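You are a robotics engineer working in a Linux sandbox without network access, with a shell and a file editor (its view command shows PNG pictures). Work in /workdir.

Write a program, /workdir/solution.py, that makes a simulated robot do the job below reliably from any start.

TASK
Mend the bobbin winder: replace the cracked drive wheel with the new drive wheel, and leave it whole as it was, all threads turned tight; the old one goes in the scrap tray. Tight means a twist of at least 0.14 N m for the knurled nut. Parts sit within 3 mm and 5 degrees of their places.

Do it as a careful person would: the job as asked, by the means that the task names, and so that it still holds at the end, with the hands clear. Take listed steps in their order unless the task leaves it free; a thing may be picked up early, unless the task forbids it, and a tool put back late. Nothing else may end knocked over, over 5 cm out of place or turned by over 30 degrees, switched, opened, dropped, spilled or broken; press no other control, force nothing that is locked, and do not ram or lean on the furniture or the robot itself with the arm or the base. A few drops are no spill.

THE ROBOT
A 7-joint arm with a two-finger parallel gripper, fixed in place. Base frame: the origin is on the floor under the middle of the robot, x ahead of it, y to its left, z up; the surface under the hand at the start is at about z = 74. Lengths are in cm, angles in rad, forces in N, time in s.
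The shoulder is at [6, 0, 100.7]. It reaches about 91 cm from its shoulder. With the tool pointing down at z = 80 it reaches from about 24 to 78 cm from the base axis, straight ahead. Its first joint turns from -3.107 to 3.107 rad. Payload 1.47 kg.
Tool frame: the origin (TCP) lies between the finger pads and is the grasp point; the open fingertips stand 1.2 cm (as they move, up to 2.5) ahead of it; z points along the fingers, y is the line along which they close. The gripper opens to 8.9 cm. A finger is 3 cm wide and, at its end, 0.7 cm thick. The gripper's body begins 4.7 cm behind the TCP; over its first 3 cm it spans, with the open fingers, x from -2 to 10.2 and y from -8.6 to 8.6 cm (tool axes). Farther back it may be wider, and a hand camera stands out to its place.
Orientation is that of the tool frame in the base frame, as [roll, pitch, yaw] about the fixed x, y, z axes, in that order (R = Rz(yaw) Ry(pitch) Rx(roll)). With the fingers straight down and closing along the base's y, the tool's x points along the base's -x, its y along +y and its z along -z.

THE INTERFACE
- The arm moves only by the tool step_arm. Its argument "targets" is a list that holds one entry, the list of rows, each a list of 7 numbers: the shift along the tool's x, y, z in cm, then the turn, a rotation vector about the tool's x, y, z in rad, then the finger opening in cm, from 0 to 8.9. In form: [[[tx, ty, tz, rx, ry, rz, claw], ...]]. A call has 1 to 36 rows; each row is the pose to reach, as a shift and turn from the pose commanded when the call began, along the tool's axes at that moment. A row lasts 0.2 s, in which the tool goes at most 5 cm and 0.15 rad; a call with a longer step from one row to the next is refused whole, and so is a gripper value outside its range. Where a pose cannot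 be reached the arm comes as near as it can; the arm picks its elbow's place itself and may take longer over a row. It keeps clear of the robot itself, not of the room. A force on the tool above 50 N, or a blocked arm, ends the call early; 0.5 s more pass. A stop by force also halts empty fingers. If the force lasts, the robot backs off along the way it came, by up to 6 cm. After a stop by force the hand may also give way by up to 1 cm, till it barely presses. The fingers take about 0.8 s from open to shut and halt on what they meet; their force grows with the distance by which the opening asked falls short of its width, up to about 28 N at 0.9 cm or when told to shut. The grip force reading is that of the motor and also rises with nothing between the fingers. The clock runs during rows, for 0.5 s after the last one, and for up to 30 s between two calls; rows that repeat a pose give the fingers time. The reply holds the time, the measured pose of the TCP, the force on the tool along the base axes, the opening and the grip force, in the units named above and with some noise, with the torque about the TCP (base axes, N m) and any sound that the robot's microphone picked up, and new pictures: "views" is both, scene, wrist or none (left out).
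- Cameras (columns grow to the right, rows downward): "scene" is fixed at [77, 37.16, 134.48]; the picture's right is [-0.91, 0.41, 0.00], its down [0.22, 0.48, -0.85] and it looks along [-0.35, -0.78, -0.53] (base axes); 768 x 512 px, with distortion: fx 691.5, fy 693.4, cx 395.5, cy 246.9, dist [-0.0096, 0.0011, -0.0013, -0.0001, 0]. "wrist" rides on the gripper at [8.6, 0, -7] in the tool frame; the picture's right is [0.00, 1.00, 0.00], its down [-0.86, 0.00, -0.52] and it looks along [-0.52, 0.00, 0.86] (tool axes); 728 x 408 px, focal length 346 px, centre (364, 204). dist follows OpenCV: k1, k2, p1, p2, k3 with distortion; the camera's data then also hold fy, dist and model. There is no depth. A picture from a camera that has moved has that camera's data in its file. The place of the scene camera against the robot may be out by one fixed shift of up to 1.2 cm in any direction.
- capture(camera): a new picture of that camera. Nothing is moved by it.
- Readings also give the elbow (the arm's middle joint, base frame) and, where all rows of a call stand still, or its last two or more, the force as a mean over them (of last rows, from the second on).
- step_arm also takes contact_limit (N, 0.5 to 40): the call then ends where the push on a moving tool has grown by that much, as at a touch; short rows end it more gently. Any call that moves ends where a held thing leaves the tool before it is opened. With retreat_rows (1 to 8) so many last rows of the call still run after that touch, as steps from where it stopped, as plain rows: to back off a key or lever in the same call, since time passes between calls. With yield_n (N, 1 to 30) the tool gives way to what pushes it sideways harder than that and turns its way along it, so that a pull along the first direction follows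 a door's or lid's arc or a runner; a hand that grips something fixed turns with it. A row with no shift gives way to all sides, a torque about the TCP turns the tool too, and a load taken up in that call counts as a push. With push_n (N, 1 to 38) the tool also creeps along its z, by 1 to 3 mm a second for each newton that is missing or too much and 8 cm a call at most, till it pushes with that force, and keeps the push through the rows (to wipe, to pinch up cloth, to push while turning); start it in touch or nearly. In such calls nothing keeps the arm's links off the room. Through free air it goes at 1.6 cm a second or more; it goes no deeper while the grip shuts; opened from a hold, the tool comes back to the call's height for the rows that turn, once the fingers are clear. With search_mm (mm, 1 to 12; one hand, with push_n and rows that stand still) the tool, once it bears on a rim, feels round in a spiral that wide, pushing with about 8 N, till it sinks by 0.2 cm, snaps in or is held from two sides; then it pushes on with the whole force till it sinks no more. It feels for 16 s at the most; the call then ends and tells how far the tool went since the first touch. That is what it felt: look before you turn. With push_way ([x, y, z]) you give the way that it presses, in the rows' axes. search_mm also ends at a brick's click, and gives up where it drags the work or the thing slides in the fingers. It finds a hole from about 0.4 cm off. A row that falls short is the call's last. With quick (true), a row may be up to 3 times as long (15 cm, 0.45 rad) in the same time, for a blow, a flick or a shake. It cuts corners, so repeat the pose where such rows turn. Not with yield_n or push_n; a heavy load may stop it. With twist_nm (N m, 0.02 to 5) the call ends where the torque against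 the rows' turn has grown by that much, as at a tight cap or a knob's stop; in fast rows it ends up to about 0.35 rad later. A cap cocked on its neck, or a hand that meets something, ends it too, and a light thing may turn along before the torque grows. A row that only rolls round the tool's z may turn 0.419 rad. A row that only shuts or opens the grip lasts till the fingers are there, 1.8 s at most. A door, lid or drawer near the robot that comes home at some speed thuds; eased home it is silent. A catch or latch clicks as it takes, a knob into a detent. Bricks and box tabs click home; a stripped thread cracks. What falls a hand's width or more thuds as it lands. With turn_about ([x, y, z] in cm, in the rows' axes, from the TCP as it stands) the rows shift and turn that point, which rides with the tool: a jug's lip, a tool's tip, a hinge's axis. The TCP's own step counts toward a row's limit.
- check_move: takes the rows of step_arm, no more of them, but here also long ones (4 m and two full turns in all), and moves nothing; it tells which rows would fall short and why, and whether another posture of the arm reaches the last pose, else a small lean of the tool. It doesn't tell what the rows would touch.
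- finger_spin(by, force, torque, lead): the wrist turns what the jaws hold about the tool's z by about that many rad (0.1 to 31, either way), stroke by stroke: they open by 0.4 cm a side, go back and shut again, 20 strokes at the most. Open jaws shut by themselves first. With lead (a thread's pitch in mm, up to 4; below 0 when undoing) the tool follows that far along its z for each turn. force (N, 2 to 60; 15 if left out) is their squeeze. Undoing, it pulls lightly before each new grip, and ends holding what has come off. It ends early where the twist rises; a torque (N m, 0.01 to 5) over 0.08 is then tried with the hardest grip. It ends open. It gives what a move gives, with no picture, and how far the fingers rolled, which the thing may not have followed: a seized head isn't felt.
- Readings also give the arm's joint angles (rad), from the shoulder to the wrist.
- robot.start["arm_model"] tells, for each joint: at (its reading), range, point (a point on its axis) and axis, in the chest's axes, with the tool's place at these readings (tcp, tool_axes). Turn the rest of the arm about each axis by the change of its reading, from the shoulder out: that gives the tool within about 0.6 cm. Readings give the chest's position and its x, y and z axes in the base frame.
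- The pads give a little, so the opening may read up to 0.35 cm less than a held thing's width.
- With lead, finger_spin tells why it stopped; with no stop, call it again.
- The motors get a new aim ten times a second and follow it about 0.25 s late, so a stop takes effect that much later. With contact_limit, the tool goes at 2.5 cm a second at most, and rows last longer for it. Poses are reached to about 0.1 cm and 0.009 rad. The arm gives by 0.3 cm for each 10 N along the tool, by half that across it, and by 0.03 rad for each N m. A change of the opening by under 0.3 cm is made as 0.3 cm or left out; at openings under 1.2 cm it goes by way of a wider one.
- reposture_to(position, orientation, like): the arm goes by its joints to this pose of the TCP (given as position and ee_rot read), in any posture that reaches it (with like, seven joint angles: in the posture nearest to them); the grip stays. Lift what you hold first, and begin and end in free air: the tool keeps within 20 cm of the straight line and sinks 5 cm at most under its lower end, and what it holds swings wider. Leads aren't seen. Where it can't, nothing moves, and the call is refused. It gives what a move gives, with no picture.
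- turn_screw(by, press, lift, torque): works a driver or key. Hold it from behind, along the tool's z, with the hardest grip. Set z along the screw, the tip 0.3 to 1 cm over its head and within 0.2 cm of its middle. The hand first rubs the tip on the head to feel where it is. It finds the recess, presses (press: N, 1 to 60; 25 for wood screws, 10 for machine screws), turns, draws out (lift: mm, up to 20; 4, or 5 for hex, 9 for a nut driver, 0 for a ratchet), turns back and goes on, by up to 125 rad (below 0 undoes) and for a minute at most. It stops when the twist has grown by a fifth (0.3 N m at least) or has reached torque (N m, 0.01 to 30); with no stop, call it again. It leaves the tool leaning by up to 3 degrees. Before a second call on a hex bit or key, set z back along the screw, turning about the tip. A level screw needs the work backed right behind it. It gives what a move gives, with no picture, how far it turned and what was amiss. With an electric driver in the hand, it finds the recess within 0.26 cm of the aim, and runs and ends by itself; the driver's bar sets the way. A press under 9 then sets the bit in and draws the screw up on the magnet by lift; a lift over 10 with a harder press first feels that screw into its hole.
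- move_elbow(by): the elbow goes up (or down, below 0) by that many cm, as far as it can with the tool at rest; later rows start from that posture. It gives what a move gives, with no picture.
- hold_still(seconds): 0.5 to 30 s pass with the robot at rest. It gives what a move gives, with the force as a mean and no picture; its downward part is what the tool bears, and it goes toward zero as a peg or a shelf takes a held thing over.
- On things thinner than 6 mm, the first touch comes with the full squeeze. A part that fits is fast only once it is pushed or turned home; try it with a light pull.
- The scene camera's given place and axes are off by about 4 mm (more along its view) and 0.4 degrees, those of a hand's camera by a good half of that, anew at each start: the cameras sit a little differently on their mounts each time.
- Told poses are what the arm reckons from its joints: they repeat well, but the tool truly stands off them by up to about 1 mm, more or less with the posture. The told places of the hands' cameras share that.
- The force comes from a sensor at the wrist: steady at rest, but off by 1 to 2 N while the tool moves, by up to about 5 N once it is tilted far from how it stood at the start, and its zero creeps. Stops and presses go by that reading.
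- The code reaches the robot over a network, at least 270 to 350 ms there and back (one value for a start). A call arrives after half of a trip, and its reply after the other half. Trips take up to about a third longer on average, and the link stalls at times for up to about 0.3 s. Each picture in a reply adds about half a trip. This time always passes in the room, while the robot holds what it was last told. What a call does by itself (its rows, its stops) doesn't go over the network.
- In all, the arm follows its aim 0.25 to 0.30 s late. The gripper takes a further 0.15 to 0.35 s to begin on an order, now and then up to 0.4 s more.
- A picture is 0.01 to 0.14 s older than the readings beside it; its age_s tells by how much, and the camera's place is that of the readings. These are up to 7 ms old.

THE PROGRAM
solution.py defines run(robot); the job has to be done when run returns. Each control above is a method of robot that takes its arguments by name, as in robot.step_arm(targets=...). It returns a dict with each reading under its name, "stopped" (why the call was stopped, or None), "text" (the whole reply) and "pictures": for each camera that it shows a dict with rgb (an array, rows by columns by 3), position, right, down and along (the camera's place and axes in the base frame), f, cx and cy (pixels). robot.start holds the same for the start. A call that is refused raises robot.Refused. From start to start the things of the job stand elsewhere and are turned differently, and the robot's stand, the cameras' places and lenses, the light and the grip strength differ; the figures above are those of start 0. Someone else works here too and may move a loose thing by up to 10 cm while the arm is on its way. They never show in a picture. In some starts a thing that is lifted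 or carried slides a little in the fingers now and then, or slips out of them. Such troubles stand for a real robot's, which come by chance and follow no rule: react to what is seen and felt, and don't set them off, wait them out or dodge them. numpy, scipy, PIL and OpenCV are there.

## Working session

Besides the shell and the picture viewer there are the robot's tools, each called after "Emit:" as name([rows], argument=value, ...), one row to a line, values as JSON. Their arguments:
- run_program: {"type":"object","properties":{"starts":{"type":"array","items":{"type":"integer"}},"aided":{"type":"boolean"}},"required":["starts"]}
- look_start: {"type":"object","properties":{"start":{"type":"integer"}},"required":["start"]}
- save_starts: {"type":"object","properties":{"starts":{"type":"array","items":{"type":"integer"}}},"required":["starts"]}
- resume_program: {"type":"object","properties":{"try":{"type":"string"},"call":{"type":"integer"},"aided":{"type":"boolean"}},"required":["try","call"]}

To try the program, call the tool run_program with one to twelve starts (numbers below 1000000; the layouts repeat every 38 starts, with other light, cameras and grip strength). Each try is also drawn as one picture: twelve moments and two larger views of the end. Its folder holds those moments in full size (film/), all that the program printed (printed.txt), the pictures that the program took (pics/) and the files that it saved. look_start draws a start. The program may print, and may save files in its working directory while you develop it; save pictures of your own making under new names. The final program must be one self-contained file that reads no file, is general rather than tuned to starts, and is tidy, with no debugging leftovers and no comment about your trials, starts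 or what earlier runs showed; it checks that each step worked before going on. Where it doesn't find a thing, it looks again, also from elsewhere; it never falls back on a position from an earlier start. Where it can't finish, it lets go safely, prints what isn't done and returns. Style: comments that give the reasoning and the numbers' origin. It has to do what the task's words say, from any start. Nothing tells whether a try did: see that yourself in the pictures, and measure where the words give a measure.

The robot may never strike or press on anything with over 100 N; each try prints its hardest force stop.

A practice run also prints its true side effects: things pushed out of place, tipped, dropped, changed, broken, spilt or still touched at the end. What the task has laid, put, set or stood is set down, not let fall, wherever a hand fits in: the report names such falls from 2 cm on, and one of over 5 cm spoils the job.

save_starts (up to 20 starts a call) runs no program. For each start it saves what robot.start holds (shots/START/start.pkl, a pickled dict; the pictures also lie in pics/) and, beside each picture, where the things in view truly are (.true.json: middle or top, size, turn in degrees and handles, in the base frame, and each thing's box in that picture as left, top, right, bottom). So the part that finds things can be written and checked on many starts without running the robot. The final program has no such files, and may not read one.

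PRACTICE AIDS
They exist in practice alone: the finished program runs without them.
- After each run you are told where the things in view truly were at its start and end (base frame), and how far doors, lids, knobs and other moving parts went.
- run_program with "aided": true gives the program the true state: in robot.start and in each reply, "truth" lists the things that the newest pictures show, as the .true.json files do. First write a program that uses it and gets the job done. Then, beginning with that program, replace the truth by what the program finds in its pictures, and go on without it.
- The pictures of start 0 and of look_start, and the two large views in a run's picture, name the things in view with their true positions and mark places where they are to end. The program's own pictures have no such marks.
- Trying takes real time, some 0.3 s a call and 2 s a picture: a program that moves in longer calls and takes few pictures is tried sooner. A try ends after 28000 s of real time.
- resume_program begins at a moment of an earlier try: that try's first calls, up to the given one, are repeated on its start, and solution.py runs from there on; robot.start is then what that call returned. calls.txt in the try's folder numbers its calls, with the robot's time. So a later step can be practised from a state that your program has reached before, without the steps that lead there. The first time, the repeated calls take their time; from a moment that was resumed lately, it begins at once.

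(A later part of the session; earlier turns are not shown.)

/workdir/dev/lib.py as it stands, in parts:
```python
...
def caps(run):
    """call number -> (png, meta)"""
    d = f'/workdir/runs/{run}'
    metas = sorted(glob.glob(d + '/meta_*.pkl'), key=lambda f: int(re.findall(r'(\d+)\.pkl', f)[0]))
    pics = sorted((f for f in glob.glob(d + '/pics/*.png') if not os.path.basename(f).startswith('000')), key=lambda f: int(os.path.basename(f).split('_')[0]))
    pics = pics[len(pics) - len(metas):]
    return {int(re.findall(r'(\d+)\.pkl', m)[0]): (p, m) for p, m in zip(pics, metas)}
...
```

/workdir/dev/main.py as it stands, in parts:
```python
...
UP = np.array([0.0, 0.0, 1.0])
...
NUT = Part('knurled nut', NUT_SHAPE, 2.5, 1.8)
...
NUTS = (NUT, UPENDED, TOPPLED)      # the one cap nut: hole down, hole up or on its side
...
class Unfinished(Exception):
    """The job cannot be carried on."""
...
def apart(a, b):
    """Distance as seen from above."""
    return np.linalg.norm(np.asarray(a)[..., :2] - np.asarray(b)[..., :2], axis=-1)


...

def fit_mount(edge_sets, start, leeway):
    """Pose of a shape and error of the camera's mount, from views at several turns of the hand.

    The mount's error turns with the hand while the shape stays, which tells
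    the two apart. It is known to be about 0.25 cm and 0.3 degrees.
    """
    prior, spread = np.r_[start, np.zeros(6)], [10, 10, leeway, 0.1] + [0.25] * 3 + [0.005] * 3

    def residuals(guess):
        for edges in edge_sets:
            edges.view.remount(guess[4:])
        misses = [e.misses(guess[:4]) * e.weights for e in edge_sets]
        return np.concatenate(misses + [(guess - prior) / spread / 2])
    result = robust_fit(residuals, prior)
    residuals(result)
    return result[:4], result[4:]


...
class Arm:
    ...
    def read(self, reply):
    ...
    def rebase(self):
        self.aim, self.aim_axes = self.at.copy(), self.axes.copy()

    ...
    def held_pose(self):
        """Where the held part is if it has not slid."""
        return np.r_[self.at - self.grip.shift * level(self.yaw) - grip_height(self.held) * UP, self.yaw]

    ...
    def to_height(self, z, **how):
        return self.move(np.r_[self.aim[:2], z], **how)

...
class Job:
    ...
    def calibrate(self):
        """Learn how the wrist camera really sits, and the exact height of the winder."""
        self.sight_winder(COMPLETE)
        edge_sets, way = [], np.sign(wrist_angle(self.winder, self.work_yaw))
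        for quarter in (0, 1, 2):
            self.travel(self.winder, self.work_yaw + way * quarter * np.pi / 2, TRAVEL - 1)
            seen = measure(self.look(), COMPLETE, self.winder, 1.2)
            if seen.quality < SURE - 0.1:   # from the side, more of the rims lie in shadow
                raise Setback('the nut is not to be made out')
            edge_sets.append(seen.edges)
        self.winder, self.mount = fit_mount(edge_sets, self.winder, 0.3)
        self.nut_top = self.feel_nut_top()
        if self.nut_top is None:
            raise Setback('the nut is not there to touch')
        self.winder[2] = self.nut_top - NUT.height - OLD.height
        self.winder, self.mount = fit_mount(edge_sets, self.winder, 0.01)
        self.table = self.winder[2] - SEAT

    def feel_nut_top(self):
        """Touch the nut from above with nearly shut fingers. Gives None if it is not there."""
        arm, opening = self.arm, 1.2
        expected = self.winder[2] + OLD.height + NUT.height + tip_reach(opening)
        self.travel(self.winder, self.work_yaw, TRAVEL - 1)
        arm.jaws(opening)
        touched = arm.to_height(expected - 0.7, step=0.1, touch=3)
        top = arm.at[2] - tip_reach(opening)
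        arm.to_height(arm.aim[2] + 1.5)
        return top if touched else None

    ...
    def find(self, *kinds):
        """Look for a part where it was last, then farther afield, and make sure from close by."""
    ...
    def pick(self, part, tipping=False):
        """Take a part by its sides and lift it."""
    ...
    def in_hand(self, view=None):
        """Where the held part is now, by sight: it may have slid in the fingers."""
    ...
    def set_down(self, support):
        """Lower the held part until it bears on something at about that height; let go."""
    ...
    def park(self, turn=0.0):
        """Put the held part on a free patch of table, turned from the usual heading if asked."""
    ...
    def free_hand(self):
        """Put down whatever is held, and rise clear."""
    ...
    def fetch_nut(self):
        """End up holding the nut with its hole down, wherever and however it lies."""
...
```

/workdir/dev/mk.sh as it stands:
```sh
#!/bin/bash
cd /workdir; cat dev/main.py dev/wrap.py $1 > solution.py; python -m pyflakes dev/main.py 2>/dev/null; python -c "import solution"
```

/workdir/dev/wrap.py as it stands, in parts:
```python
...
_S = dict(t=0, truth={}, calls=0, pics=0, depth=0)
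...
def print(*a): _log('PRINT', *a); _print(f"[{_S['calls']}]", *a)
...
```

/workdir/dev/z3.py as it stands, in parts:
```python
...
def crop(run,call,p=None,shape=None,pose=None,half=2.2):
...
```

Emit:
run_program(starts=[101,110,132,133,134,135,136,137,138,139,140,141], aided=true)

```text
start 101: the program ran to its end; ended at 736 s after 249 calls; force stops 0; side effects: none; picture: runs/020_start101/film.png
truly, at the start (base frame, cm): new drive wheel middle [63.0, -19.5, 76.8], turned -52.0 degrees; knurled nut middle [49.9, -28.6, 82.5], turned -135.0 degrees; cracked drive wheel middle [49.9, -28.6, 80.9], turned -135.0 degrees; winder scrap top [36.4, -48.4, 74.4], turned -144.0 degrees; scrap tray middle [36.4, -48.4, 75.5], turned -144.0 degrees; bobbin winder middle [46.3, -32.2, 79.0], turned -135.0 degrees
truly, at the end (base frame, cm): new drive wheel middle [49.8, -28.6, 80.9], turned -51.0 degrees; knurled nut middle [49.8, -28.5, 82.5], turned 113.0 degrees; cracked drive wheel middle [36.4, -48.5, 75.1], turned -135.0 degrees; winder scrap top [36.4, -48.4, 74.4], turned -144.0 degrees; bobbin winder middle [46.3, -32.1, 79.0], turned -135.0 degrees; peg block middle [63.0, -19.5, 75.3], turned -142.0 degrees; scrap tray middle [36.4, -48.4, 75.5], turned -144.0 degrees; leaflet middle [62.9, -56.5, 87.3], turned -125.0 degrees
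[57] Setback: the knurled nut slipped out of the fingers.
[198] Setback: the knurled nut slipped out of the fingers.
[249] The new wheel is on, the nut is tight and the cracked wheel is in the scrap tray.

start 110: the program ran to its end; ended at 775 s after 282 calls; force stops 0; side effects: none; picture: runs/020_start110/film.png
truly, at the start (base frame, cm): new drive wheel middle [72.0, -27.3, 76.8], turned -29.0 degrees; knurled nut middle [60.5, -32.1, 82.5], turned -135.0 degrees; cracked drive wheel middle [60.5, -32.1, 80.9], turned -135.0 degrees; winder scrap top [42.6, -48.4, 74.4], turned -152.0 degrees; scrap tray middle [42.6, -48.4, 75.5], turned -152.0 degrees
truly, at the end (base frame, cm): new drive wheel middle [60.4, -32.1, 80.9], turned 141.0 degrees; knurled nut middle [60.5, -32.1, 82.5], turned 125.0 degrees; bobbin winder middle [56.9, -35.7, 79.0], turned -135.0 degrees; peg block middle [72.0, -27.3, 75.3], turned -119.0 degrees; leaflet middle [73.9, -57.4, 87.3], turned -114.0 degrees; scrap tray middle [42.6, -48.4, 75.5], turned -152.0 degrees
[48] Setback: the knurled nut slipped out of the fingers.
[178] Setback: the knurled nut slipped out of the fingers.
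[282] The new wheel is on, the nut is tight and the cracked wheel is in the scrap tray.

start 132: the program ran to its end; ended at 938 s after 344 calls; force stops 0; side effects: none; picture: runs/020_start132/film.png
truly, at the start (base frame, cm): new drive wheel middle [48.8, -14.4, 76.8], turned -46.0 degrees; knurled nut middle [49.9, -28.6, 82.5], turned -135.0 degrees; cracked drive wheel middle [49.9, -28.6, 80.9], turned -135.0 degrees; winder scrap top [29.3, -43.4, 74.4], turned -153.0 degrees; bobbin winder middle [46.3, -32.2, 79.0], turned -135.0 degrees; peg block middle [48.8, -14.4, 75.3], turned -136.0 degrees; scrap tray middle [29.3, -43.4, 75.5], turned -153.0 degrees; leaflet middle [58.5, -57.9, 87.3], turned -129.0 degrees
truly, at the end (base frame, cm): new drive wheel middle [49.8, -28.6, 80.9], turned -45.0 degrees; knurled nut middle [49.8, -28.6, 82.5], turned 86.0 degrees; cracked drive wheel middle [29.3, -43.5, 75.1], turned -135.0 degrees; winder scrap top [29.3, -43.4, 74.4], turned -153.0 degrees; bobbin winder middle [46.3, -32.1, 79.0], turned -135.0 degrees; peg block middle [48.8, -14.4, 75.3], turned -136.0 degrees; leaflet middle [58.5, -57.9, 87.3], turned -129.0 degrees; scrap tray middle [29.3, -43.4, 75.5], turned -153.0 degrees
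[55] Setback: the knurled nut slipped out of the fingers.
[216] Setback: the knurled nut slipped out of the fingers.
[344] The new wheel is on, the nut is tight and the cracked wheel is in the scrap tray.

start 133: the program ran to its end; ended at 774 s after 285 calls; force stops 0; side effects: none; picture: runs/020_start133/film.png
truly, at the start (base frame, cm): new drive wheel middle [59.4, -6.9, 76.8], turned -26.0 degrees; knurled nut middle [60.5, -25.1, 82.5], turned -135.0 degrees; cracked drive wheel middle [60.5, -25.1, 80.9], turned -135.0 degrees; winder scrap top [40.2, -38.4, 74.4], turned -159.0 degrees; scrap tray middle [40.2, -38.4, 75.5], turned -159.0 degrees
truly, at the end (base frame, cm): new drive wheel middle [60.4, -25.0, 80.9], turned -30.0 degrees; knurled nut middle [60.4, -25.0, 82.5], turned 83.0 degrees; cracked drive wheel middle [40.1, -38.4, 75.1], turned -130.0 degrees; winder scrap top [40.2, -38.4, 74.4], turned -159.0 degrees; bobbin winder middle [56.9, -28.6, 79.0], turned -135.0 degrees; peg block middle [59.4, -6.8, 75.3], turned -116.0 degrees; scrap tray middle [40.2, -38.4, 75.5], turned -159.0 degrees; leaflet middle [79.1, -49.5, 87.3], turned -135.0 degrees
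[54] Setback: the knurled nut slipped out of the fingers.
[136] Setback: the knurled nut slipped out of the fingers.
[161] Setback: the knurled nut slipped out of the fingers.
[234] Setback: the knurled nut slipped out of the fingers.
[285] The new wheel is on, the nut is tight and the cracked wheel is in the scrap tray.

start 134: the program ran to its end; ended at 682 s after 233 calls; force stops 0; side effects: none; picture: runs/020_start134/film.png
truly, at the start (base frame, cm): new drive wheel middle [68.0, -29.3, 76.8], turned -7.0 degrees; knurled nut middle [56.9, -35.7, 82.5], turned -135.0 degrees; cracked drive wheel middle [56.9, -35.7, 80.9], turned -135.0 degrees; bobbin winder middle [53.4, -39.2, 79.0], turned -135.0 degrees
truly, at the end (base frame, cm): new drive wheel middle [56.9, -35.6, 80.9], turned -7.0 degrees; knurled nut middle [56.9, -35.7, 82.5], turned -32.0 degrees; cracked drive wheel middle [34.2, -50.2, 75.1], turned -135.0 degrees; winder scrap top [34.1, -50.1, 74.4], turned -163.0 degrees; bobbin winder middle [53.4, -39.2, 79.0], turned -135.0 degrees; peg block middle [68.0, -29.3, 75.3], turned -97.0 degrees; scrap tray middle [34.1, -50.1, 75.5], turned -163.0 degrees; leaflet middle [68.1, -67.1, 87.3], turned -122.0 degrees
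[54] Setback: the knurled nut slipped out of the fingers.
[135] Setback: the knurled nut slipped out of the fingers.
[233] The new wheel is on, the nut is tight and the cracked wheel is in the scrap tray.

start 135: the program ran to its end; ended at 1075 s after 421 calls; force stops 0; side effects: none; picture: runs/020_start135/film.png
truly, at the start (base frame, cm): new drive wheel middle [51.6, -16.9, 76.8], turned -48.0 degrees; knurled nut middle [49.9, -35.7, 82.5], turned -135.0 degrees; cracked drive wheel middle [49.9, -35.7, 80.9], turned -135.0 degrees; winder scrap top [26.8, -49.0, 74.4], turned -166.0 degrees; scrap tray middle [26.8, -49.0, 75.5], turned -166.0 degrees; bobbin winder middle [46.3, -39.2, 79.0], turned -135.0 degrees
truly, at the end (base frame, cm): new drive wheel middle [49.8, -35.6, 80.9], turned -52.0 degrees; knurled nut middle [49.8, -35.6, 82.5], turned -174.0 degrees; cracked drive wheel middle [26.7, -49.0, 75.1], turned -129.0 degrees; winder scrap top [26.8, -49.0, 74.4], turned -166.0 degrees; bobbin winder middle [46.3, -39.1, 79.0], turned -134.0 degrees; peg block middle [51.6, -16.9, 75.3], turned -139.0 degrees; leaflet middle [70.6, -54.6, 87.3], turned -131.0 degrees; scrap tray middle [26.8, -49.0, 75.5], turned -166.0 degrees
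[52] Setback: the knurled nut slipped out of the fingers.
[215] Setback: the knurled nut slipped out of the fingers.
[264] Setback: the knurled nut slipped out of the fingers.
[316] Setback: the knurled nut slipped out of the fingers.
[421] The new wheel is on, the nut is tight and the cracked wheel is in the scrap tray.

start 136: the program ran to its end; ended at 564 s after 245 calls; force stops 0; side effects: none; picture: runs/020_start136/film.png
truly, at the start (base frame, cm): new drive wheel middle [54.2, -20.8, 76.8], turned -27.0 degrees; knurled nut middle [49.9, -35.7, 82.5], turned -135.0 degrees; cracked drive wheel middle [49.9, -35.7, 80.9], turned -135.0 degrees; winder scrap top [30.6, -52.1, 74.4], turned -146.0 degrees; peg block middle [54.2, -20.8, 75.3], turned -117.0 degrees; bobbin winder middle [46.3, -39.2, 79.0], turned -135.0 degrees
truly, at the end (base frame, cm): new drive wheel middle [49.8, -35.7, 80.9], turned -27.0 degrees; knurled nut middle [40.2, -34.8, 75.2], turned -1.0 degrees; cracked drive wheel middle [30.5, -52.1, 75.1], turned -135.0 degrees; winder scrap top [30.6, -52.1, 74.4], turned -146.0 degrees; bobbin winder middle [46.3, -39.2, 79.0], turned -135.0 degrees; scrap tray middle [30.6, -52.1, 75.5], turned -146.0 degrees; peg block middle [54.2, -20.8, 75.3], turned -117.0 degrees; leaflet middle [56.2, -64.1, 87.3], turned -122.0 degrees
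[51] Setback: the knurled nut slipped out of the fingers.
[131] Setback: the knurled nut slipped out of the fingers.
[187] Setback: the knurled nut slipped out of the fingers.
[214] Setback: the knurled nut slipped out of the fingers.
[230] Setback: the fingers have no room around the knurled nut.
[243] Setback: the fingers have no room around the knurled nut.
[245] Stopped, as the fingers have no room around the knurled nut. Not done: tightening the nut.

start 137: the program ran to its end; ended at 591 s after 190 calls; force stops 0; side effects: none; picture: runs/020_start137/film.png
truly, at the start (base frame, cm): new drive wheel middle [63.3, -23.0, 76.8], turned -32.0 degrees; knurled nut middle [60.5, -39.2, 82.5], turned -135.0 degrees; cracked drive wheel middle [60.5, -39.2, 80.9], turned -135.0 degrees; winder scrap top [41.2, -54.4, 74.4], turned -141.0 degrees; peg block middle [63.3, -23.0, 75.3], turned -122.0 degrees; bobbin winder middle [56.9, -42.8, 79.0], turned -135.0 degrees; scrap tray middle [41.2, -54.4, 75.5], turned -141.0 degrees
truly, at the end (base frame, cm): new drive wheel middle [60.5, -39.2, 80.9], turned -31.0 degrees; knurled nut middle [60.5, -39.2, 82.5], turned -47.0 degrees; cracked drive wheel middle [41.1, -54.4, 75.1], turned -135.0 degrees; winder scrap top [41.2, -54.4, 74.4], turned -141.0 degrees; bobbin winder middle [56.9, -42.7, 79.0], turned -135.0 degrees; peg block middle [63.4, -23.0, 75.3], turned -122.0 degrees; leaflet middle [73.9, -62.5, 87.3], turned -152.0 degrees; scrap tray middle [41.2, -54.4, 75.5], turned -141.0 degrees
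[52] Setback: the knurled nut slipped out of the fingers.
[138] Setback: the knurled nut slipped out of the fingers.
[190] The new wheel is on, the nut is tight and the cracked wheel is in the scrap tray.

start 138: the program ran to its end; ended at 673 s after 310 calls; force stops 0; side effects: winder nut on the floor; picture: runs/020_start138/film.png
truly, at the start (base frame, cm): new drive wheel middle [56.7, -29.1, 76.8], turned -38.0 degrees; knurled nut middle [46.3, -39.2, 82.5], turned -135.0 degrees; cracked drive wheel middle [46.3, -39.2, 80.9], turned -135.0 degrees; winder scrap top [30.1, -57.2, 74.4], turned -139.0 degrees; bobbin winder middle [42.8, -42.8, 79.0], turned -135.0 degrees; peg block middle [56.7, -29.1, 75.3], turned -128.0 degrees; scrap tray middle [30.1, -57.2, 75.5], turned -139.0 degrees
truly, at the end (base frame, cm): new drive wheel middle [46.3, -39.3, 80.9], turned -31.0 degrees; knurled nut middle [-18.6, -46.1, 1.2], turned -124.0 degrees; cracked drive wheel middle [30.0, -57.2, 75.1], turned -141.0 degrees; winder scrap top [30.1, -57.2, 74.4], turned -139.0 degrees; peg block middle [56.7, -29.1, 75.3], turned -128.0 degrees; bobbin winder middle [42.8, -42.8, 79.0], turned -135.0 degrees; scrap tray middle [30.1, -57.2, 75.5], turned -139.0 degrees
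[52] Setback: the knurled nut slipped out of the fingers.
[154] Setback: the fingers met something at the knurled nut.
[194] Setback: the knurled nut slipped out of the fingers.
[210] Setback: the knurled nut is not where it was.
[260] Setback: the knurled nut slipped out of the fingers.
[308] Setback: the knurled nut slipped out of the fingers.
[310] Stopped, as the knurled nut slipped out of the fingers. Not done: tightening the nut.

start 139: the program ran to its end; ended at 768 s after 267 calls; force stops 0; side effects: none; picture: runs/020_start139/film.png
truly, at the start (base frame, cm): new drive wheel middle [63.0, -19.5, 76.8], turned -51.0 degrees; knurled nut middle [49.9, -28.6, 82.5], turned -135.0 degrees; cracked drive wheel middle [49.9, -28.6, 80.9], turned -135.0 degrees; winder scrap top [36.4, -48.3, 74.4], turned -144.0 degrees; peg block middle [63.0, -19.5, 75.3], turned -141.0 degrees; bobbin winder middle [46.3, -32.2, 79.0], turned -135.0 degrees
truly, at the end (base frame, cm): new drive wheel middle [49.8, -28.6, 80.9], turned -52.0 degrees; knurled nut middle [49.8, -28.6, 82.5], turned -89.0 degrees; cracked drive wheel middle [36.2, -48.4, 75.1], turned -135.0 degrees; winder scrap top [36.4, -48.4, 74.4], turned -144.0 degrees; bobbin winder middle [46.3, -32.1, 79.0], turned -135.0 degrees; peg block middle [63.0, -19.5, 75.3], turned -141.0 degrees; scrap tray middle [36.4, -48.4, 75.5], turned -144.0 degrees; leaflet middle [62.9, -56.5, 87.3], turned -125.0 degrees
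[55] Setback: the knurled nut slipped out of the fingers.
[161] Setback: the knurled nut slipped out of the fingers.
[216] Setback: the knurled nut slipped out of the fingers.
[267] The new wheel is on, the nut is tight and the cracked wheel is in the scrap tray.

start 140: the program ran to its end; ended at 622 s after 279 calls; force stops 0; side effects: none; picture: runs/020_start140/film.png
truly, at the start (base frame, cm): new drive wheel middle [66.3, -24.9, 76.8], turned -21.0 degrees; knurled nut middle [60.5, -39.2, 82.5], turned -135.0 degrees; cracked drive wheel middle [60.5, -39.2, 80.9], turned -135.0 degrees; winder scrap top [40.2, -54.4, 74.4], turned -130.0 degrees
truly, at the end (base frame, cm): new drive wheel middle [60.4, -39.2, 80.9], turned -21.0 degrees; knurled nut middle [54.9, -33.9, 75.2], turned 88.0 degrees; cracked drive wheel middle [40.2, -54.5, 75.1], turned -135.0 degrees; winder scrap top [40.2, -54.4, 74.4], turned -130.0 degrees; bobbin winder middle [56.9, -42.7, 79.0], turned -135.0 degrees; peg block middle [66.4, -25.0, 75.3], turned -111.0 degrees; leaflet middle [65.4, -63.0, 87.3], turned -138.0 degrees; scrap tray middle [40.2, -54.4, 75.5], turned -130.0 degrees
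[28] Setback: the nut is not there to touch.
[57] Setback: the nut is not there to touch.
[86] Setback: the nut is not there to touch.
[140] Setback: the knurled nut slipped out of the fingers.
[220] Setback: the knurled nut slipped out of the fingers.
[236] Setback: the fingers have no room around the knurled nut.
[251] Setback: the fingers have no room around the knurled nut.
[264] Setback: the fingers have no room around the knurled nut.
[277] Setback: the fingers have no room around the knurled nut.
[279] Stopped, as the fingers have no room around the knurled nut. Not done: tightening the nut.

start 141: the program ran to its end; ended at 432 s after 172 calls; force stops 0; side effects: winder nut on the floor; picture: runs/020_start141/film.png
truly, at the start (base frame, cm): new drive wheel middle [51.2, -24.6, 76.8], turned -46.0 degrees; knurled nut middle [53.4, -39.2, 82.5], turned -135.0 degrees; cracked drive wheel middle [53.4, -39.2, 80.9], turned -135.0 degrees; winder scrap top [35.5, -52.8, 74.4], turned -130.0 degrees; peg block middle [51.2, -24.6, 75.3], turned -136.0 degrees; bobbin winder middle [49.9, -42.8, 79.0], turned -135.0 degrees
truly, at the end (base frame, cm): new drive wheel middle [53.4, -39.2, 80.9], turned -50.0 degrees; cracked drive wheel middle [35.5, -52.9, 75.1], turned -135.0 degrees; winder scrap top [35.5, -52.8, 74.4], turned -130.0 degrees; bobbin winder middle [49.9, -42.7, 79.0], turned -135.0 degrees; leaflet middle [58.3, -69.9, 87.3], turned -118.0 degrees; scrap tray middle [35.5, -52.8, 75.5], turned -130.0 degrees; peg block middle [51.1, -24.5, 75.3], turned -136.0 degrees
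[51] Setback: the knurled nut slipped out of the fingers.
[130] Setback: the knurled nut slipped out of the fingers.
[156] Setback: the knurled nut slipped out of the fingers.
[172] Stopped, as the knurled nut is not to be seen. Not done: tightening the nut.
```

```bash
cd /workdir && head -75 runs/020_start140/log.txt | cut -c1-230; awk '$1>=24 && $1<=28' runs/020_start140/joints.txt; awk '$1>=110 && $1<=116' runs/020_start140/joints.txt
```

```text
  0    0.0 retry survey
  1    0.0   case_in = [ 57.16 -41.39  79.     0.82]
  1    0.0   overview [ 57.16 -41.39  79.     0.82]
  3    8.4     > reposture_to [43.14, -40.9, 109.96] w 8.88 F [-0.2, -0.1, -0.1] Tz 0.01 
  4    8.4   case_in = [ 56.58 -42.94  79.     0.79]
  4    8.4   measure COMPLETE = [ 51.75 -48.1   80.2    1.09] q0.19
  4    8.4   measure WITH_WHEEL = [ 52.02 -48.37  80.2    0.79] q0.21
  4    8.4   measure BARE = [ 54.5  -44.05  80.2    0.79] q0.34
  4    8.4   measure COMPLETE = [ 60.35 -39.39  80.2    3.92] q0.78
  4    8.4   measure WITH_WHEEL = [ 60.34 -39.39  80.2    3.92] q0.64
  4    8.4   measure BARE = [ 60.47 -39.5   80.22   3.87] q0.75
  4    8.4   tray_in = ([ 40.07 -54.51  74.     2.46], True)
  4    8.4   sightings new [ 66.3  -25.03  75.83  -0.  ] q0.77 [ 66.05 -25.16  76.15   0.  ] q0.77   true [ 66.3 -24.9  76.1] tilt 0
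  4    8.4   sight_winder COMPLETE
  8   15.8     measure COMPLETE = [ 60.39 -39.34  80.25   3.93] q0.97
 11   18.7   measure COMPLETE = [ 60.4  -39.33  80.27   3.93] q0.95
 16   24.7   measure COMPLETE = [ 60.55 -39.34  80.21   3.93] q0.89
 21   30.7   measure COMPLETE = [ 60.54 -39.18  80.27   3.93] q0.86
 21   30.7   fit_mount = ([ 60.48 -39.26  81.49   3.93], [-0.06  0.6  -1.   -0.01  0.    0.  ])
 28   45.2   PRINT Setback: the nut is not there to touch.
 28   45.2   free_hand
 30   46.4   case_in = [ 56.87 -41.14  79.     0.79]
 30   46.4   overview [ 56.87 -41.14  79.     0.79]
 32   51.4     > reposture_to [42.84, -40.61, 110.04] w 8.88 F [0.0, 0.2, -0.1] Tz 0.0 
 33   51.4   case_in = [ 57.73 -42.87  79.     0.79]
 33   51.4   measure COMPLETE = [ 52.61 -48.22  80.2    1.08] q0.22
 33   51.4   measure WITH_WHEEL = [ 53.03 -48.28  80.2    0.79] q0.20
 33   51.4   measure BARE = [ 55.62 -44.39  80.2    0.79] q0.20
 33   51.4   measure COMPLETE = [ 60.79 -39.24  81.39   3.92] q0.74
 33   51.4   measure WITH_WHEEL = [ 60.99 -39.27  81.06   3.92] q0.65
 33   51.4   measure BARE = [ 61.67 -39.42  80.23   3.87] q0.69
 33   51.4   tray_in = ([ 40.58 -54.76  74.     2.45], True)
 33   51.4   sightings new [ 69.07 -23.47  74.     0.  ] q0.64 [ 66.84 -24.77  77.05   0.  ] q0.74   true [ 66.3 -24.9  76.1] tilt 0
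 33   51.4   sight_winder COMPLETE
 37   59.2     measure COMPLETE = [ 60.46 -39.25  81.47   3.93] q0.98
 40   62.2   measure COMPLETE = [ 60.5  -39.26  81.48   3.93] q0.96
 45   68.2   measure COMPLETE = [ 60.49 -39.26  81.44   3.93] q0.90
 50   74.3   measure COMPLETE = [ 60.48 -39.23  81.48   3.94] q0.87
 50   74.3   fit_mount = ([ 60.49 -39.26  81.2    3.93], [-0.03  0.46 -0.77 -0.01  0.    0.  ])
 57   90.0   PRINT Setback: the nut is not there to touch.
 57   90.0   free_hand
 59   91.1   case_in = [ 56.98 -41.19  79.     0.81]
 59   91.1   overview [ 56.98 -41.19  79.     0.81]
 61   96.3     > reposture_to [42.96, -40.64, 110.01] w 8.84 F [0.0, 0.1, 0.1] Tz 0.0 
 62   96.3   case_in = [ 57.56 -42.86  79.     0.79]
 62   96.3   measure COMPLETE = [ 52.86 -48.31  80.2    0.79] q0.23
 62   96.3   measure WITH_WHEEL = [ 55.64 -44.14  80.2    0.86] q0.23
 62   96.3   measure BARE = [ 55.45 -43.98  80.2    0.79] q0.37
 62   96.3   measure COMPLETE = [ 60.79 -39.27  81.13   3.92] q0.75
 62   96.3   measure WITH_WHEEL = [ 60.85 -39.29  81.01   3.92] q0.66
 62   96.3   measure BARE = [ 61.5  -39.44  80.23   3.87] q0.71
 62   96.3   tray_in = ([ 40.54 -54.72  74.     2.45], True)
 62   96.3   sightings new [ 69.08 -23.99  74.    -0.2 ] q0.61 [ 66.66 -24.9   77.05   0.  ] q0.78   true [ 66.3 -24.9  76.1] tilt 0
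 62   96.3   sight_winder COMPLETE
 66  104.0     measure COMPLETE = [ 60.48 -39.25  81.2    3.93] q0.98
 69  107.0   measure COMPLETE = [ 60.46 -39.26  81.21   3.93] q0.97
 74  114.5   measure COMPLETE = [ 60.49 -39.27  81.19   3.93] q0.88
 79  120.7   measure COMPLETE = [ 60.49 -39.26  81.22   3.94] q0.87
 79  120.7   fit_mount = ([ 60.48 -39.26  81.16   3.93], [-0.07  0.48 -0.73 -0.01  0.    0.  ])
 86  136.1   PRINT Setback: the nut is not there to touch.
 86  136.1   free_hand
 88  137.2   case_in = [ 57.   -41.2   79.     0.81]
 88  137.2   overview [ 57.   -41.2   79.     0.81]
 90  142.3     > reposture_to [42.99, -40.66, 110.0] w 8.84 F [-0.4, 0.0, 0.1] Tz 0.01 
 91  142.3   case_in = [ 57.43 -42.79  79.     0.79]
 91  142.3   measure COMPLETE = [ 52.72 -48.28  80.2    0.79] q0.22
 91  142.3   measure WITH_WHEEL = [ 52.74 -48.33  80.2    0.79] q0.19
 91  142.3   measure BARE = [ 55.32 -43.9   80.2    0.79] q0.37
 91  142.3   measure COMPLETE = [ 60.72 -39.22  81.04   3.92] q0.75
 91  142.3   measure WITH_WHEEL = [ 60.78 -39.22  80.91   3.93] q0.67
 91  142.3   measure BARE = [ 61.37 -39.37  80.22   3.87] q0.69
 91  142.3   tray_in = ([ 40.44 -54.6   74.     2.45], True)
 91  142.3   sightings new [ 68.83 -23.89  74.    -0.  ] q0.62 [ 66.71 -24.79  76.81   0.  ] q0.83   true [ 66.3 -24.9  76.1] tilt 0
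 91  142.3   sight_winder COMPLETE
 95  149.9     measure COMPLETE = [ 60.48 -39.26  81.17   3.93] q0.98
24 step_arm [60.57, -39.08, 89.08] yaw 225 J [-0.62  0.79  0.    1.11 -0.    1.23  1.73] elbow [25.9, -14.3, 117.6]
25 step_arm [60.59, -39.14, 88.08] yaw 226 J [-0.62  0.8   0.    1.13 -0.    1.21  1.73] elbow [26.0, -14.41, 117.39]
26 step_arm [60.59, -39.14, 88.09] yaw 226 J [-0.62  0.8   0.    1.13 -0.    1.21  1.73] elbow [26.0, -14.41, 117.39]
27 step_arm [60.56, -39.13, 86.55] yaw 226 J [-0.62  0.81  0.    1.15 -0.    1.17  1.72] elbow [26.21, -14.5, 117.11]
28 step_arm [60.61, -39.17, 88.11] yaw 226 J [-0.62  0.8   0.    1.13  0.    1.21  1.72] elbow [26.02, -14.41, 117.42]
110 step_arm [60.49, -39.31, 89.02] yaw 225 J [-0.62  0.8  -0.    1.1   0.    1.24  1.72] elbow [26.0, -14.39, 117.38]
111 step_arm [60.48, -39.32, 88.99] yaw 226 J [-0.62  0.8  -0.    1.1   0.    1.24  1.72] elbow [26.0, -14.39, 117.38]
112 step_arm [60.51, -39.35, 88.04] yaw 226 J [-0.62  0.81 -0.    1.12  0.    1.22  1.72] elbow [26.09, -14.5, 117.2]
113 step_arm [60.49, -39.34, 88.0] yaw 226 J [-0.62  0.81 -0.    1.12  0.    1.22  1.72] elbow [26.09, -14.5, 117.2]
114 step_arm [60.47, -39.29, 86.1] yaw 226 J [-0.62  0.82 -0.01  1.15  0.01  1.17  1.72] elbow [26.3, -14.5, 116.9]
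115 step_arm [60.5, -39.33, 87.61] yaw 226 J [-0.62  0.81 -0.01  1.13  0.01  1.21  1.72] elbow [26.19, -14.39, 117.19]
116 step_arm [60.47, -39.29, 89.11] yaw 226 J [-0.62  0.8  -0.01  1.1   0.01  1.24  1.72] elbow [26.02, -14.3, 117.38]
```

```bash
cd /workdir && cat > dev/t9.py <<'E'
# every carry: grip, how long, and whether it ended in a real slip
import glob,re,sys,os
import numpy as np
rows=[]
for d in sorted(sum((glob.glob('runs/'+p) for p in sys.argv[1:]),[])):
    L=open(d+'/log.txt').read().split('\n')
    J={int(l.split()[0]):l for l in open(d+'/joints.txt')}
    drops=[int(l.split()[0]) for l in L if 'DROP' in l]
    for i,l in enumerate(L):
        if 'slipped out' in l:
            c=int(l.split()[0])
            if any(0<=c-k<=3 for k in drops): continue
            pk=[k for k in range(i) if re.search(r' (pick|unscrew_nut)',L[k])][-1]
            g=[x for x in L[pk:i] if 'roomiest' in x]
            ctx=[x.split()[2] for x in L[pk:i] if re.search(r' (park|tip_over|set_down|line_up)\b',x)]
            prev=max(k for k in J if k<c)
            print(os.path.basename(d),c,l.split()[1],' '.join(L[pk].split()[1:]),g[0].split()[-1] if g else '',ctx,re.findall(r'row \d+',L[i-1]),'\n      ',' '.join(J[prev].split()[1:7]),'->',' '.join(J[c].split()[1:7]))
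E
python dev/t9.py '01[4578]*' '020*'
```

```text
Traceback (most recent call last):
  File "/workdir/dev/t9.py", line 13, in <module>
    pk=[k for k in range(i) if re.search(r' (pick|unscrew_nut)',L[k])][-1]
       ~~~~~~~~~~~~~~~~~~~~~~~~~~~~~~~~~~~~~~~~~~~~~~~~~~~~~~~~~~~~~~~^^^^
IndexError: list index out of range
```

```bash
cd /workdir && python - <<'E'
s=open('dev/main.py').read()
def rep(a,b,n=1):
    global s
    assert s.count(a)==n,(a,s.count(a))
    s=s.replace(a,b)
rep("""        self.winder, self.mount = fit_mount(edge_sets, self.winder, 0.3)
""","")
rep("fit_mount(edge_sets, self.winder, 0.01)","fit_mount(edge_sets, self.winder)")
rep("def fit_mount(edge_sets, start, leeway):","def fit_mount(edge_sets, start):")
rep("""    the two apart. It is known to be about 0.25 cm and 0.3 degrees.
""","""    the two apart, except in height: that of `start` has to be right. The error
    is known to be about 0.25 cm and 0.3 degrees.
""")
rep("[10, 10, leeway, 0.1] + [0.25] * 3","[10, 10, 0.01, 0.1] + [0.25] * 3")
rep("touched = arm.to_height(expected - 0.7, step=0.1, touch=3)","touched = arm.to_height(expected - 1.2, step=0.1, touch=3)    # 0.6 short of the wheel")
open('dev/main.py','w').write(s)
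E
grep -n "np.clip(count" dev/main.py; python dev/t9.py '01[78]*' '020*'
```

```text
617:            stopped = self.rows(self.aim_axes.T @ way, turn, int(np.clip(count, 1, 36)), **limits)
017_start109 71 264.1 240.8 pick knurled grip(225,0.7,2.5) ['tip_over'] ['row 7'] 
       step_arm [32.09, -27.72, 89.03] yaw 225 -> step_arm [32.12, -27.71, 89.04] yaw 343
017_start114 103 321.1 296.5 pick toppled grip(213,0.7,2.5) ['tip_over'] ['row 10'] 
       step_arm [37.89, -19.05, 89.09] yaw 212 -> step_arm [37.91, -19.14, 89.05] yaw 35
017_start117 125 350.7 324.0 pick toppled grip(225,0.7,2.5) ['tip_over', 'set_down'] ['row 1'] 
       step_arm [43.55, -12.04, 89.09] yaw 231 -> step_arm [43.51, -11.97, 86.59] yaw 231
018_start114 54 232.3 46.9 unscrew_nut grip(225,0,2.5) ['park', 'set_down'] ['row 2'] 
       step_arm [38.39, -19.22, 89.08] yaw 225 -> step_arm [38.38, -19.3, 84.42] yaw 225
018_start119 136 377.6 352.8 pick knurled grip(225,0,2.5) ['park'] ['row 1'] 
       move_elbow [36.62, -31.01, 89.07] yaw 225 -> step_arm [38.17, -33.23, 89.01] yaw 225
018_start120 103 317.8 297.2 pick toppled grip(223,0.7,2.5) ['tip_over'] ['row 4'] 
       step_arm [44.58, -14.99, 79.52] yaw 224 -> step_arm [44.54, -14.99, 88.19] yaw 224
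018_start121 99 318.0 293.8 pick toppled grip(235,0.7,2.5) ['park'] ['row 9'] 
       step_arm [42.48, -12.35, 89.13] yaw 234 -> step_arm [42.49, -12.37, 89.05] yaw 45
020_start110 48 220.6 43.5 unscrew_nut grip(225,0,2.5) ['park'] ['row 5'] 
       step_arm [60.54, -32.06, 89.18] yaw 135 -> step_arm [55.7, -19.4, 89.15] yaw 135
020_start110 178 455.2 436.6 pick knurled grip(225,0,2.5) ['line_up'] ['row 1'] 
       step_arm [53.98, -16.15, 79.7] yaw 225 -> step_arm [53.92, -16.07, 80.3] yaw 225
020_start133 161 417.9 389.2 pick upended grip(225,0.7,2.5) ['tip_over'] ['row 3'] 
       step_arm [45.01, -16.2, 89.09] yaw 225 -> step_arm [45.05, -16.18, 89.06] yaw 272
020_start133 234 548.9 529.9 pick knurled grip(225,0,2.5) [] ['row 7'] 
       step_arm [45.1, -16.63, 76.72] yaw 225 -> step_arm [45.18, -16.62, 79.14] yaw 225
020_start135 264 623.5 598.2 pick toppled grip(207,0.7,2.5) ['park'] ['row 6'] 
       step_arm [35.45, -23.91, 89.08] yaw 207 -> step_arm [35.5, -23.93, 89.02] yaw 319
020_start135 316 725.0 693.8 pick toppled grip(209,0.7,2.5) ['park', 'set_down'] ['row 2'] 
       step_arm [40.22, -24.18, 88.98] yaw 45 -> step_arm [40.18, -24.21, 84.73] yaw 45
020_start136 131 362.9 339.2 pick upended grip(510,0.7,2.5) ['tip_over'] ['row 7'] 
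       step_arm [43.03, -29.71, 89.06] yaw 149 -> step_arm [43.05, -29.72, 89.01] yaw 278
020_start136 187 465.0 428.1 pick toppled grip(224,0.7,2.5) ['tip_over', 'set_down'] ['row 1'] 
       step_arm [38.66, -22.15, 78.29] yaw 31 -> step_arm [38.67, -22.13, 78.32] yaw 31
020_start136 214 513.1 487.0 pick upended grip(225,0.7,2.5) ['tip_over'] ['row 9'] 
       step_arm [32.63, -25.9, 89.08] yaw 225 -> step_arm [32.66, -25.91, 89.05] yaw 20
020_start138 194 470.1 451.7 pick toppled grip(224,0.7,2.5) [] ['row 7'] 
       step_arm [40.32, -26.1, 76.62] yaw 223 -> step_arm [40.33, -26.07, 79.43] yaw 223
020_start138 308 669.4 644.7 pick toppled grip(225,0.7,2.5) ['tip_over'] ['row 9'] 
       step_arm [39.95, -22.44, 89.0] yaw 224 -> step_arm [40.02, -22.48, 89.02] yaw 32
020_start138 310 672.7 644.7 pick toppled grip(225,0.7,2.5) ['tip_over'] [] 
       step_arm [40.02, -22.48, 89.03] yaw 32 -> step_arm [39.98, -22.44, 96.98] yaw 32
020_start139 161 436.0 412.9 pick toppled grip(223,0.7,2.5) ['park'] ['row 5'] 
       step_arm [40.7, -13.74, 89.17] yaw 223 -> step_arm [40.76, -13.68, 89.1] yaw 308
020_start141 130 357.5 332.0 pick upended grip(225,0.7,2.5) ['tip_over'] ['row 10'] 
       step_arm [37.76, -30.35, 89.09] yaw 22 -> step_arm [37.83, -30.29, 89.11] yaw 22
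020_start141 156 405.0 378.6 pick upended grip(225,0.7,2.5) ['tip_over'] ['row 7'] 
       step_arm [39.96, -19.35, 89.15] yaw 225 -> step_arm [39.98, -19.35, 89.09] yaw 355
```

```bash
cd /workdir && cat > dev/x_shake.py <<'E'

# dev test: is it my own grip or motion that loses the nut?
_rn = Job.remove_nut
def remove_nut(self):
    _rn(self); arm = self.arm; out = []
    for k in range(18):
        shift, kind = [(0.7, 'fast'), (0, 'fast'), (0.7, 'slow'), (0, 'slow'), (0.7, 'shift'), (0, 'shift')][k % 6]
        try:
            if self.find(*NUTS) is not NUT:
                self.fetch_nut(); self.park(); self.find(*NUTS)
            self.pick(NUT, tipping=shift > 0)
        except Setback as e:
            out.append('x'); self.free_hand(); continue
        t0 = _S['t']
        try:
            for way in (-1, 1, -1, 1):
                if kind == 'shift': arm.rows(np.array([0, 0, 4.0 * way]), np.zeros(3), 7)
                else: arm.rows(np.zeros(3), way * UP * (2.4 if kind == 'fast' else 0.8), 7)
            arm.rebase(); z = self.in_hand() - arm.held_pose()[:3]
            self.set_down(self.table); out.append(f'{shift}{kind}:ok{np.linalg.norm(z):.1f}')
        except Setback as e:
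            out.append(f"{shift}{kind}:{'SLIP' if 'slipped' in str(e) else '?'}{_S['t'] - t0:.0f}"); arm.rebase(); self.free_hand()
    print(*out)
    raise Unfinished('test over')
Job.remove_nut = remove_nut
E
dev/mk.sh dev/x_shake.py
```

```text
(no output)
```

Emit:
run_program(starts=[136,138,141,132], aided=true)

```text
start 136: the program ran to its end; ended at 1010 s after 492 calls; force stops 0; side effects: none; picture: runs/021_start136/film.png
truly, at the start (base frame, cm): new drive wheel middle [54.2, -20.8, 76.8], turned -27.0 degrees; knurled nut middle [49.9, -35.7, 82.5], turned -135.0 degrees; cracked drive wheel middle [49.9, -35.7, 80.9], turned -135.0 degrees; winder scrap top [30.6, -52.1, 74.4], turned -146.0 degrees; peg block middle [54.2, -20.8, 75.3], turned -117.0 degrees; bobbin winder middle [46.3, -39.2, 79.0], turned -135.0 degrees
truly, at the end (base frame, cm): new drive wheel middle [54.2, -20.8, 76.8], turned -27.0 degrees; knurled nut middle [44.7, -25.7, 75.2], turned -14.0 degrees; cracked drive wheel middle [49.9, -35.7, 80.9], turned -135.0 degrees; winder scrap top [30.6, -52.1, 74.4], turned -146.0 degrees; bobbin winder middle [46.3, -39.2, 79.0], turned -135.0 degrees; peg block middle [54.2, -20.8, 75.3], turned -117.0 degrees; scrap tray middle [30.6, -52.1, 75.5], turned -146.0 degrees; leaflet middle [56.2, -64.1, 87.3], turned -122.0 degrees
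[50] Setback: the knurled nut slipped out of the fingers.
[491] 0.7fast:SLIP9 x 0.7slow:ok0.2 0slow:ok0.2 0.7shift:ok0.3 0shift:ok0.2 0.7fast:SLIP9 0fast:SLIP2 0.7slow:ok0.3 0slow:ok0.3 0.7shift:ok0.1 0shift:ok0.3 0.7fast:ok0.7 0fast:SLIP4 0.7slow:ok0.2 0slow:ok0.2 0.7shift:SLIP8 x
[492] Stopped, as test over. Not done: taking the nut off, scrapping the cracked wheel, fitting the new wheel, tightening the nut.

start 138: the program ran to its end; ended at 1044 s after 535 calls; force stops 0; side effects: none; picture: runs/021_start138/film.png
truly, at the start (base frame, cm): new drive wheel middle [56.7, -29.1, 76.8], turned -38.0 degrees; knurled nut middle [46.3, -39.2, 82.5], turned -135.0 degrees; cracked drive wheel middle [46.3, -39.2, 80.9], turned -135.0 degrees; winder scrap top [30.1, -57.2, 74.4], turned -139.0 degrees; bobbin winder middle [42.8, -42.8, 79.0], turned -135.0 degrees; peg block middle [56.7, -29.1, 75.3], turned -128.0 degrees; scrap tray middle [30.1, -57.2, 75.5], turned -139.0 degrees
truly, at the end (base frame, cm): new drive wheel middle [56.7, -29.1, 76.8], turned -38.0 degrees; knurled nut middle [41.1, -25.5, 74.9], turned 47.0 degrees; cracked drive wheel middle [46.3, -39.2, 80.9], turned -135.0 degrees; winder scrap top [30.1, -57.2, 74.4], turned -139.0 degrees; bobbin winder middle [42.8, -42.8, 79.0], turned -135.0 degrees; peg block middle [56.7, -29.1, 75.3], turned -128.0 degrees; scrap tray middle [30.1, -57.2, 75.5], turned -139.0 degrees
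[534] 0.7fast:ok0.1 0fast:ok0.2 0.7slow:ok0.2 0slow:ok0.1 0.7shift:ok0.1 x 0.7fast:ok0.1 0fast:SLIP7 0.7slow:ok0.1 0slow:ok0.2 0.7shift:ok0.1 0shift:ok0.2 0.7fast:ok0.1 0fast:ok0.1 0.7slow:SLIP12 0slow:ok0.2 0.7shift:SLIP4 0shift:ok0.1
[535] Stopped, as test over. Not done: taking the nut off, scrapping the cracked wheel, fitting the new wheel, tightening the nut.

start 141: the program ran to its end; ended at 1387 s after 710 calls; force stops 0; side effects: none; picture: runs/021_start141/film.png
truly, at the start (base frame, cm): new drive wheel middle [51.2, -24.6, 76.8], turned -46.0 degrees; knurled nut middle [53.4, -39.2, 82.5], turned -135.0 degrees; cracked drive wheel middle [53.4, -39.2, 80.9], turned -135.0 degrees; winder scrap top [35.5, -52.8, 74.4], turned -130.0 degrees; peg block middle [51.2, -24.6, 75.3], turned -136.0 degrees; bobbin winder middle [49.9, -42.8, 79.0], turned -135.0 degrees
truly, at the end (base frame, cm): new drive wheel middle [51.2, -24.5, 76.8], turned -46.0 degrees; knurled nut middle [39.8, -31.1, 74.9], turned -98.0 degrees; cracked drive wheel middle [53.4, -39.2, 80.9], turned -135.0 degrees; winder scrap top [35.5, -52.8, 74.4], turned -130.0 degrees; bobbin winder middle [49.9, -42.8, 79.0], turned -135.0 degrees; peg block middle [51.2, -24.5, 75.3], turned -135.0 degrees; scrap tray middle [35.5, -52.8, 75.5], turned -130.0 degrees; leaflet middle [58.3, -69.9, 87.3], turned -118.0 degrees
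[709] 0.7fast:SLIP2 x x 0slow:ok0.4 0.7shift:ok0.3 0shift:ok0.3 0.7fast:ok0.2 0fast:ok0.6 0.7slow:SLIP5 x x 0shift:ok0.2 0.7fast:SLIP9 0fast:ok0.3 0.7slow:ok0.4 0slow:ok0.3 0.7shift:ok0.5 0shift:ok0.3
[710] Stopped, as test over. Not done: taking the nut off, scrapping the cracked wheel, fitting the new wheel, tightening the nut.

start 132: the program ran to its end; ended at 1005 s after 483 calls; force stops 0; side effects: none; picture: runs/021_start132/film.png
truly, at the start (base frame, cm): new drive wheel middle [48.8, -14.4, 76.8], turned -46.0 degrees; knurled nut middle [49.9, -28.6, 82.5], turned -135.0 degrees; cracked drive wheel middle [49.9, -28.6, 80.9], turned -135.0 degrees; winder scrap top [29.3, -43.4, 74.4], turned -153.0 degrees; bobbin winder middle [46.3, -32.2, 79.0], turned -135.0 degrees; peg block middle [48.8, -14.4, 75.3], turned -136.0 degrees; scrap tray middle [29.3, -43.4, 75.5], turned -153.0 degrees; leaflet middle [58.5, -57.9, 87.3], turned -129.0 degrees
truly, at the end (base frame, cm): new drive wheel middle [48.8, -14.4, 76.8], turned -46.0 degrees; knurled nut middle [38.7, -12.6, 74.9], turned 81.0 degrees; cracked drive wheel middle [49.8, -28.6, 80.9], turned -135.0 degrees; peg block middle [48.8, -14.4, 75.3], turned -136.0 degrees; bobbin winder middle [46.3, -32.2, 79.0], turned -135.0 degrees; scrap tray middle [29.3, -43.4, 75.5], turned -153.0 degrees
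[482] x 0fast:ok0.3 0.7slow:ok0.3 0slow:ok0.3 0.7shift:ok0.2 0shift:ok0.1 0.7fast:ok0.4 0fast:ok0.2 0.7slow:ok0.2 0slow:ok0.2 0.7shift:ok0.1 0shift:ok0.3 0.7fast:ok0.2 0fast:ok0.3 0.7slow:ok0.3 0slow:ok0.2 0.7shift:ok0.2 0shift:ok0.2
[483] Stopped, as test over. Not done: taking the nut off, scrapping the cracked wheel, fitting the new wheel, tightening the nut.
```

```bash
cd /workdir && awk '$1>=219 && $1<=243' runs/020_start136/log.txt | cut -c1-170 | grep -v "sightings \(knur\|upen\)"; awk '$1>=224 && $1<=251' runs/020_start140/log.txt | cut -c1-170 | grep -v "sightings \(knur\|upen\)"; awk '$1>=145 && $1<=156 || $1>=199 && $1<=211' runs/020_start138/log.txt | cut -c1-170 | grep -v "sightings \(knur\|upen\)";python - <<'E'
import sys; sys.path.insert(0,'dev'); from z3 import *
ims=[]
for run,lo in (('020_start136',220),('020_start140',225),('020_start138',145)):
    ims+=[crop(run,c,half=5) for c in [c for c in lib.caps(run) if c>=lo][:4]]
Image.fromarray(np.vstack([np.hstack(ims[k:k+4]) for k in (0,4,8)])).save('/tmp/up.png')
E
```

```text
223  529.6       sightings toppled [ 40.34 -34.7   73.79   1.54] q0.88   true [ 40.2  -34.8   73.95] tilt 90
223  529.6     find = toppled   true [ 40.2 -34.8  74.3] tilt 90
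223  529.6     pick toppled
223  529.6       roomiest = grip(179,0.9,1.8)
223  529.6       clear_view = 3.12
223  529.6       locate toppled 3.12 3.00
228  536.8         measure shape = [ 40.34 -34.77  73.95   1.55] q0.65
230  541.0         measure shape = [ 40.27 -34.73  73.99   1.56] q0.78
230  541.0       roomiest = grip(179,0.9,1.8)
230  541.0   PRINT Setback: the fingers have no room around the knurled nut.
230  541.0   free_hand
231  543.1   fetch_nut
231  543.1     find knurled upended toppled
231  543.1       clear_view = 3.92
236  548.8       sightings toppled [ 40.31 -34.76  73.88   1.53] q0.88   true [ 40.2  -34.8   73.95] tilt 90
236  548.8     find = toppled   true [ 40.2 -34.8  74.3] tilt 90
236  548.8     pick toppled
236  548.8       roomiest = grip(178,0.9,1.8)
236  548.8       clear_view = 3.11
236  548.8       locate toppled 3.11 3.00
241  555.8         measure shape = [ 40.22 -34.74  74.35   1.55] q0.77
243  560.0         measure shape = [ 40.25 -34.73  74.09   1.56] q0.82
243  560.0       roomiest = grip(179,0.9,1.8)
243  560.0   PRINT Setback: the fingers have no room around the knurled nut.
243  560.0   free_hand
224  521.6       case_in = [ 56.75 -42.81  79.21   0.79]
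224  521.6       sightings toppled [ 54.94 -34.03  74.2   -0.04] q0.97   true [ 54.9  -33.9   73.95] tilt 90
224  521.6       clear_view = 3.93
229  530.2       sightings toppled [ 54.92 -33.94  74.23  -0.03] q0.89   true [ 54.9  -33.9   73.95] tilt 90
229  530.2     find = toppled   true [ 54.9 -33.9  74.3] tilt 90
229  530.2     pick toppled
229  530.2       roomiest = grip(88,0.9,1.8)
229  530.2       clear_view = 1.54
229  530.2       locate toppled 1.54 3.00
234  539.6         measure shape = [ 54.8  -34.11  73.9   -0.03] q0.73
236  544.1         measure shape = [ 54.89 -33.8   74.53  -0.  ] q0.76
236  544.1       roomiest = grip(90,0.9,1.8)
236  544.1   PRINT Setback: the fingers have no room around the knurled nut.
236  544.1   free_hand
237  546.3   fetch_nut
237  546.3     find knurled upended toppled
237  546.3       clear_view = 3.93
239  548.7       > move_elbow [54.82, -34.06, 90.34] w 3.04 F [-0.7, -0.2, 0.9] Tz 0.01  out of reach, approached as far as the arm can: row 1
244  556.7       sightings toppled [ 54.92 -33.93  74.21  -0.03] q0.88   true [ 54.9  -33.9   73.95] tilt 90
244  556.7     find = toppled   true [ 54.9 -33.9  74.3] tilt 90
244  556.7     pick toppled
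244  556.7       roomiest = grip(88,0.9,1.8)
244  556.7       clear_view = 1.54
244  556.7       locate toppled 1.54 3.00
249  565.7         measure shape = [ 54.8  -33.97  74.2   -0.02] q0.76
251  570.1         measure shape = [ 54.86 -33.78  74.54  -0.03] q0.80
251  570.1       roomiest = grip(89,0.9,1.8)
251  570.1   PRINT Setback: the fingers have no room around the knurled nut.
251  570.1   free_hand
147  386.4         measure shape = [ 40.62 -21.99  73.51   0.52] q1.00
149  391.5         measure shape = [ 40.58 -21.96  73.61   0.51] q0.93
149  391.5       roomiest = grip(210,0.7,2.5)
154  398.6       > step_arm [40.01, -22.4, 76.41] w 3.72 F [0.1, -0.1, 0.8] Tz -0.01 stopped in row 6: touch by as much as was asked; the commanded pose now lies on the r
154  398.6   PRINT Setback: the fingers met something at the knurled nut.
154  398.6   free_hand
155  400.5   fetch_nut
155  400.5     find knurled upended toppled
155  400.5       clear_view = 3.93
199  477.6       case_in = [ 42.76 -42.71  79.     0.78]
199  477.6       sightings toppled [ 39.65 -24.39  73.92   0.73] q0.99   true [ 39.4  -24.4   73.95] tilt 90
199  477.6       clear_view = 3.93
204  485.3       sightings toppled [ 39.48 -24.3   73.91   0.75] q0.95   true [ 39.4  -24.4   73.95] tilt 90
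204  485.3     find = toppled   true [ 39.4 -24.4  74.3] tilt 90
204  485.3     pick toppled
204  485.3       roomiest = grip(223,0.7,2.5)
204  485.3       clear_view = 3.90
204  485.3       locate toppled 3.90 3.70
208  491.1         measure shape = [ 39.54 -24.28  73.75   0.75] q0.91
210  496.1         measure shape = [ 39.39 -24.43  73.75   0.75] q0.00
210  496.1   PRINT Setback: the knurled nut is not where it was.
210  496.1   free_hand
211  498.2   fetch_nut
211  498.2     find knurled upended toppled
211  498.2       clear_view = 3.93
```

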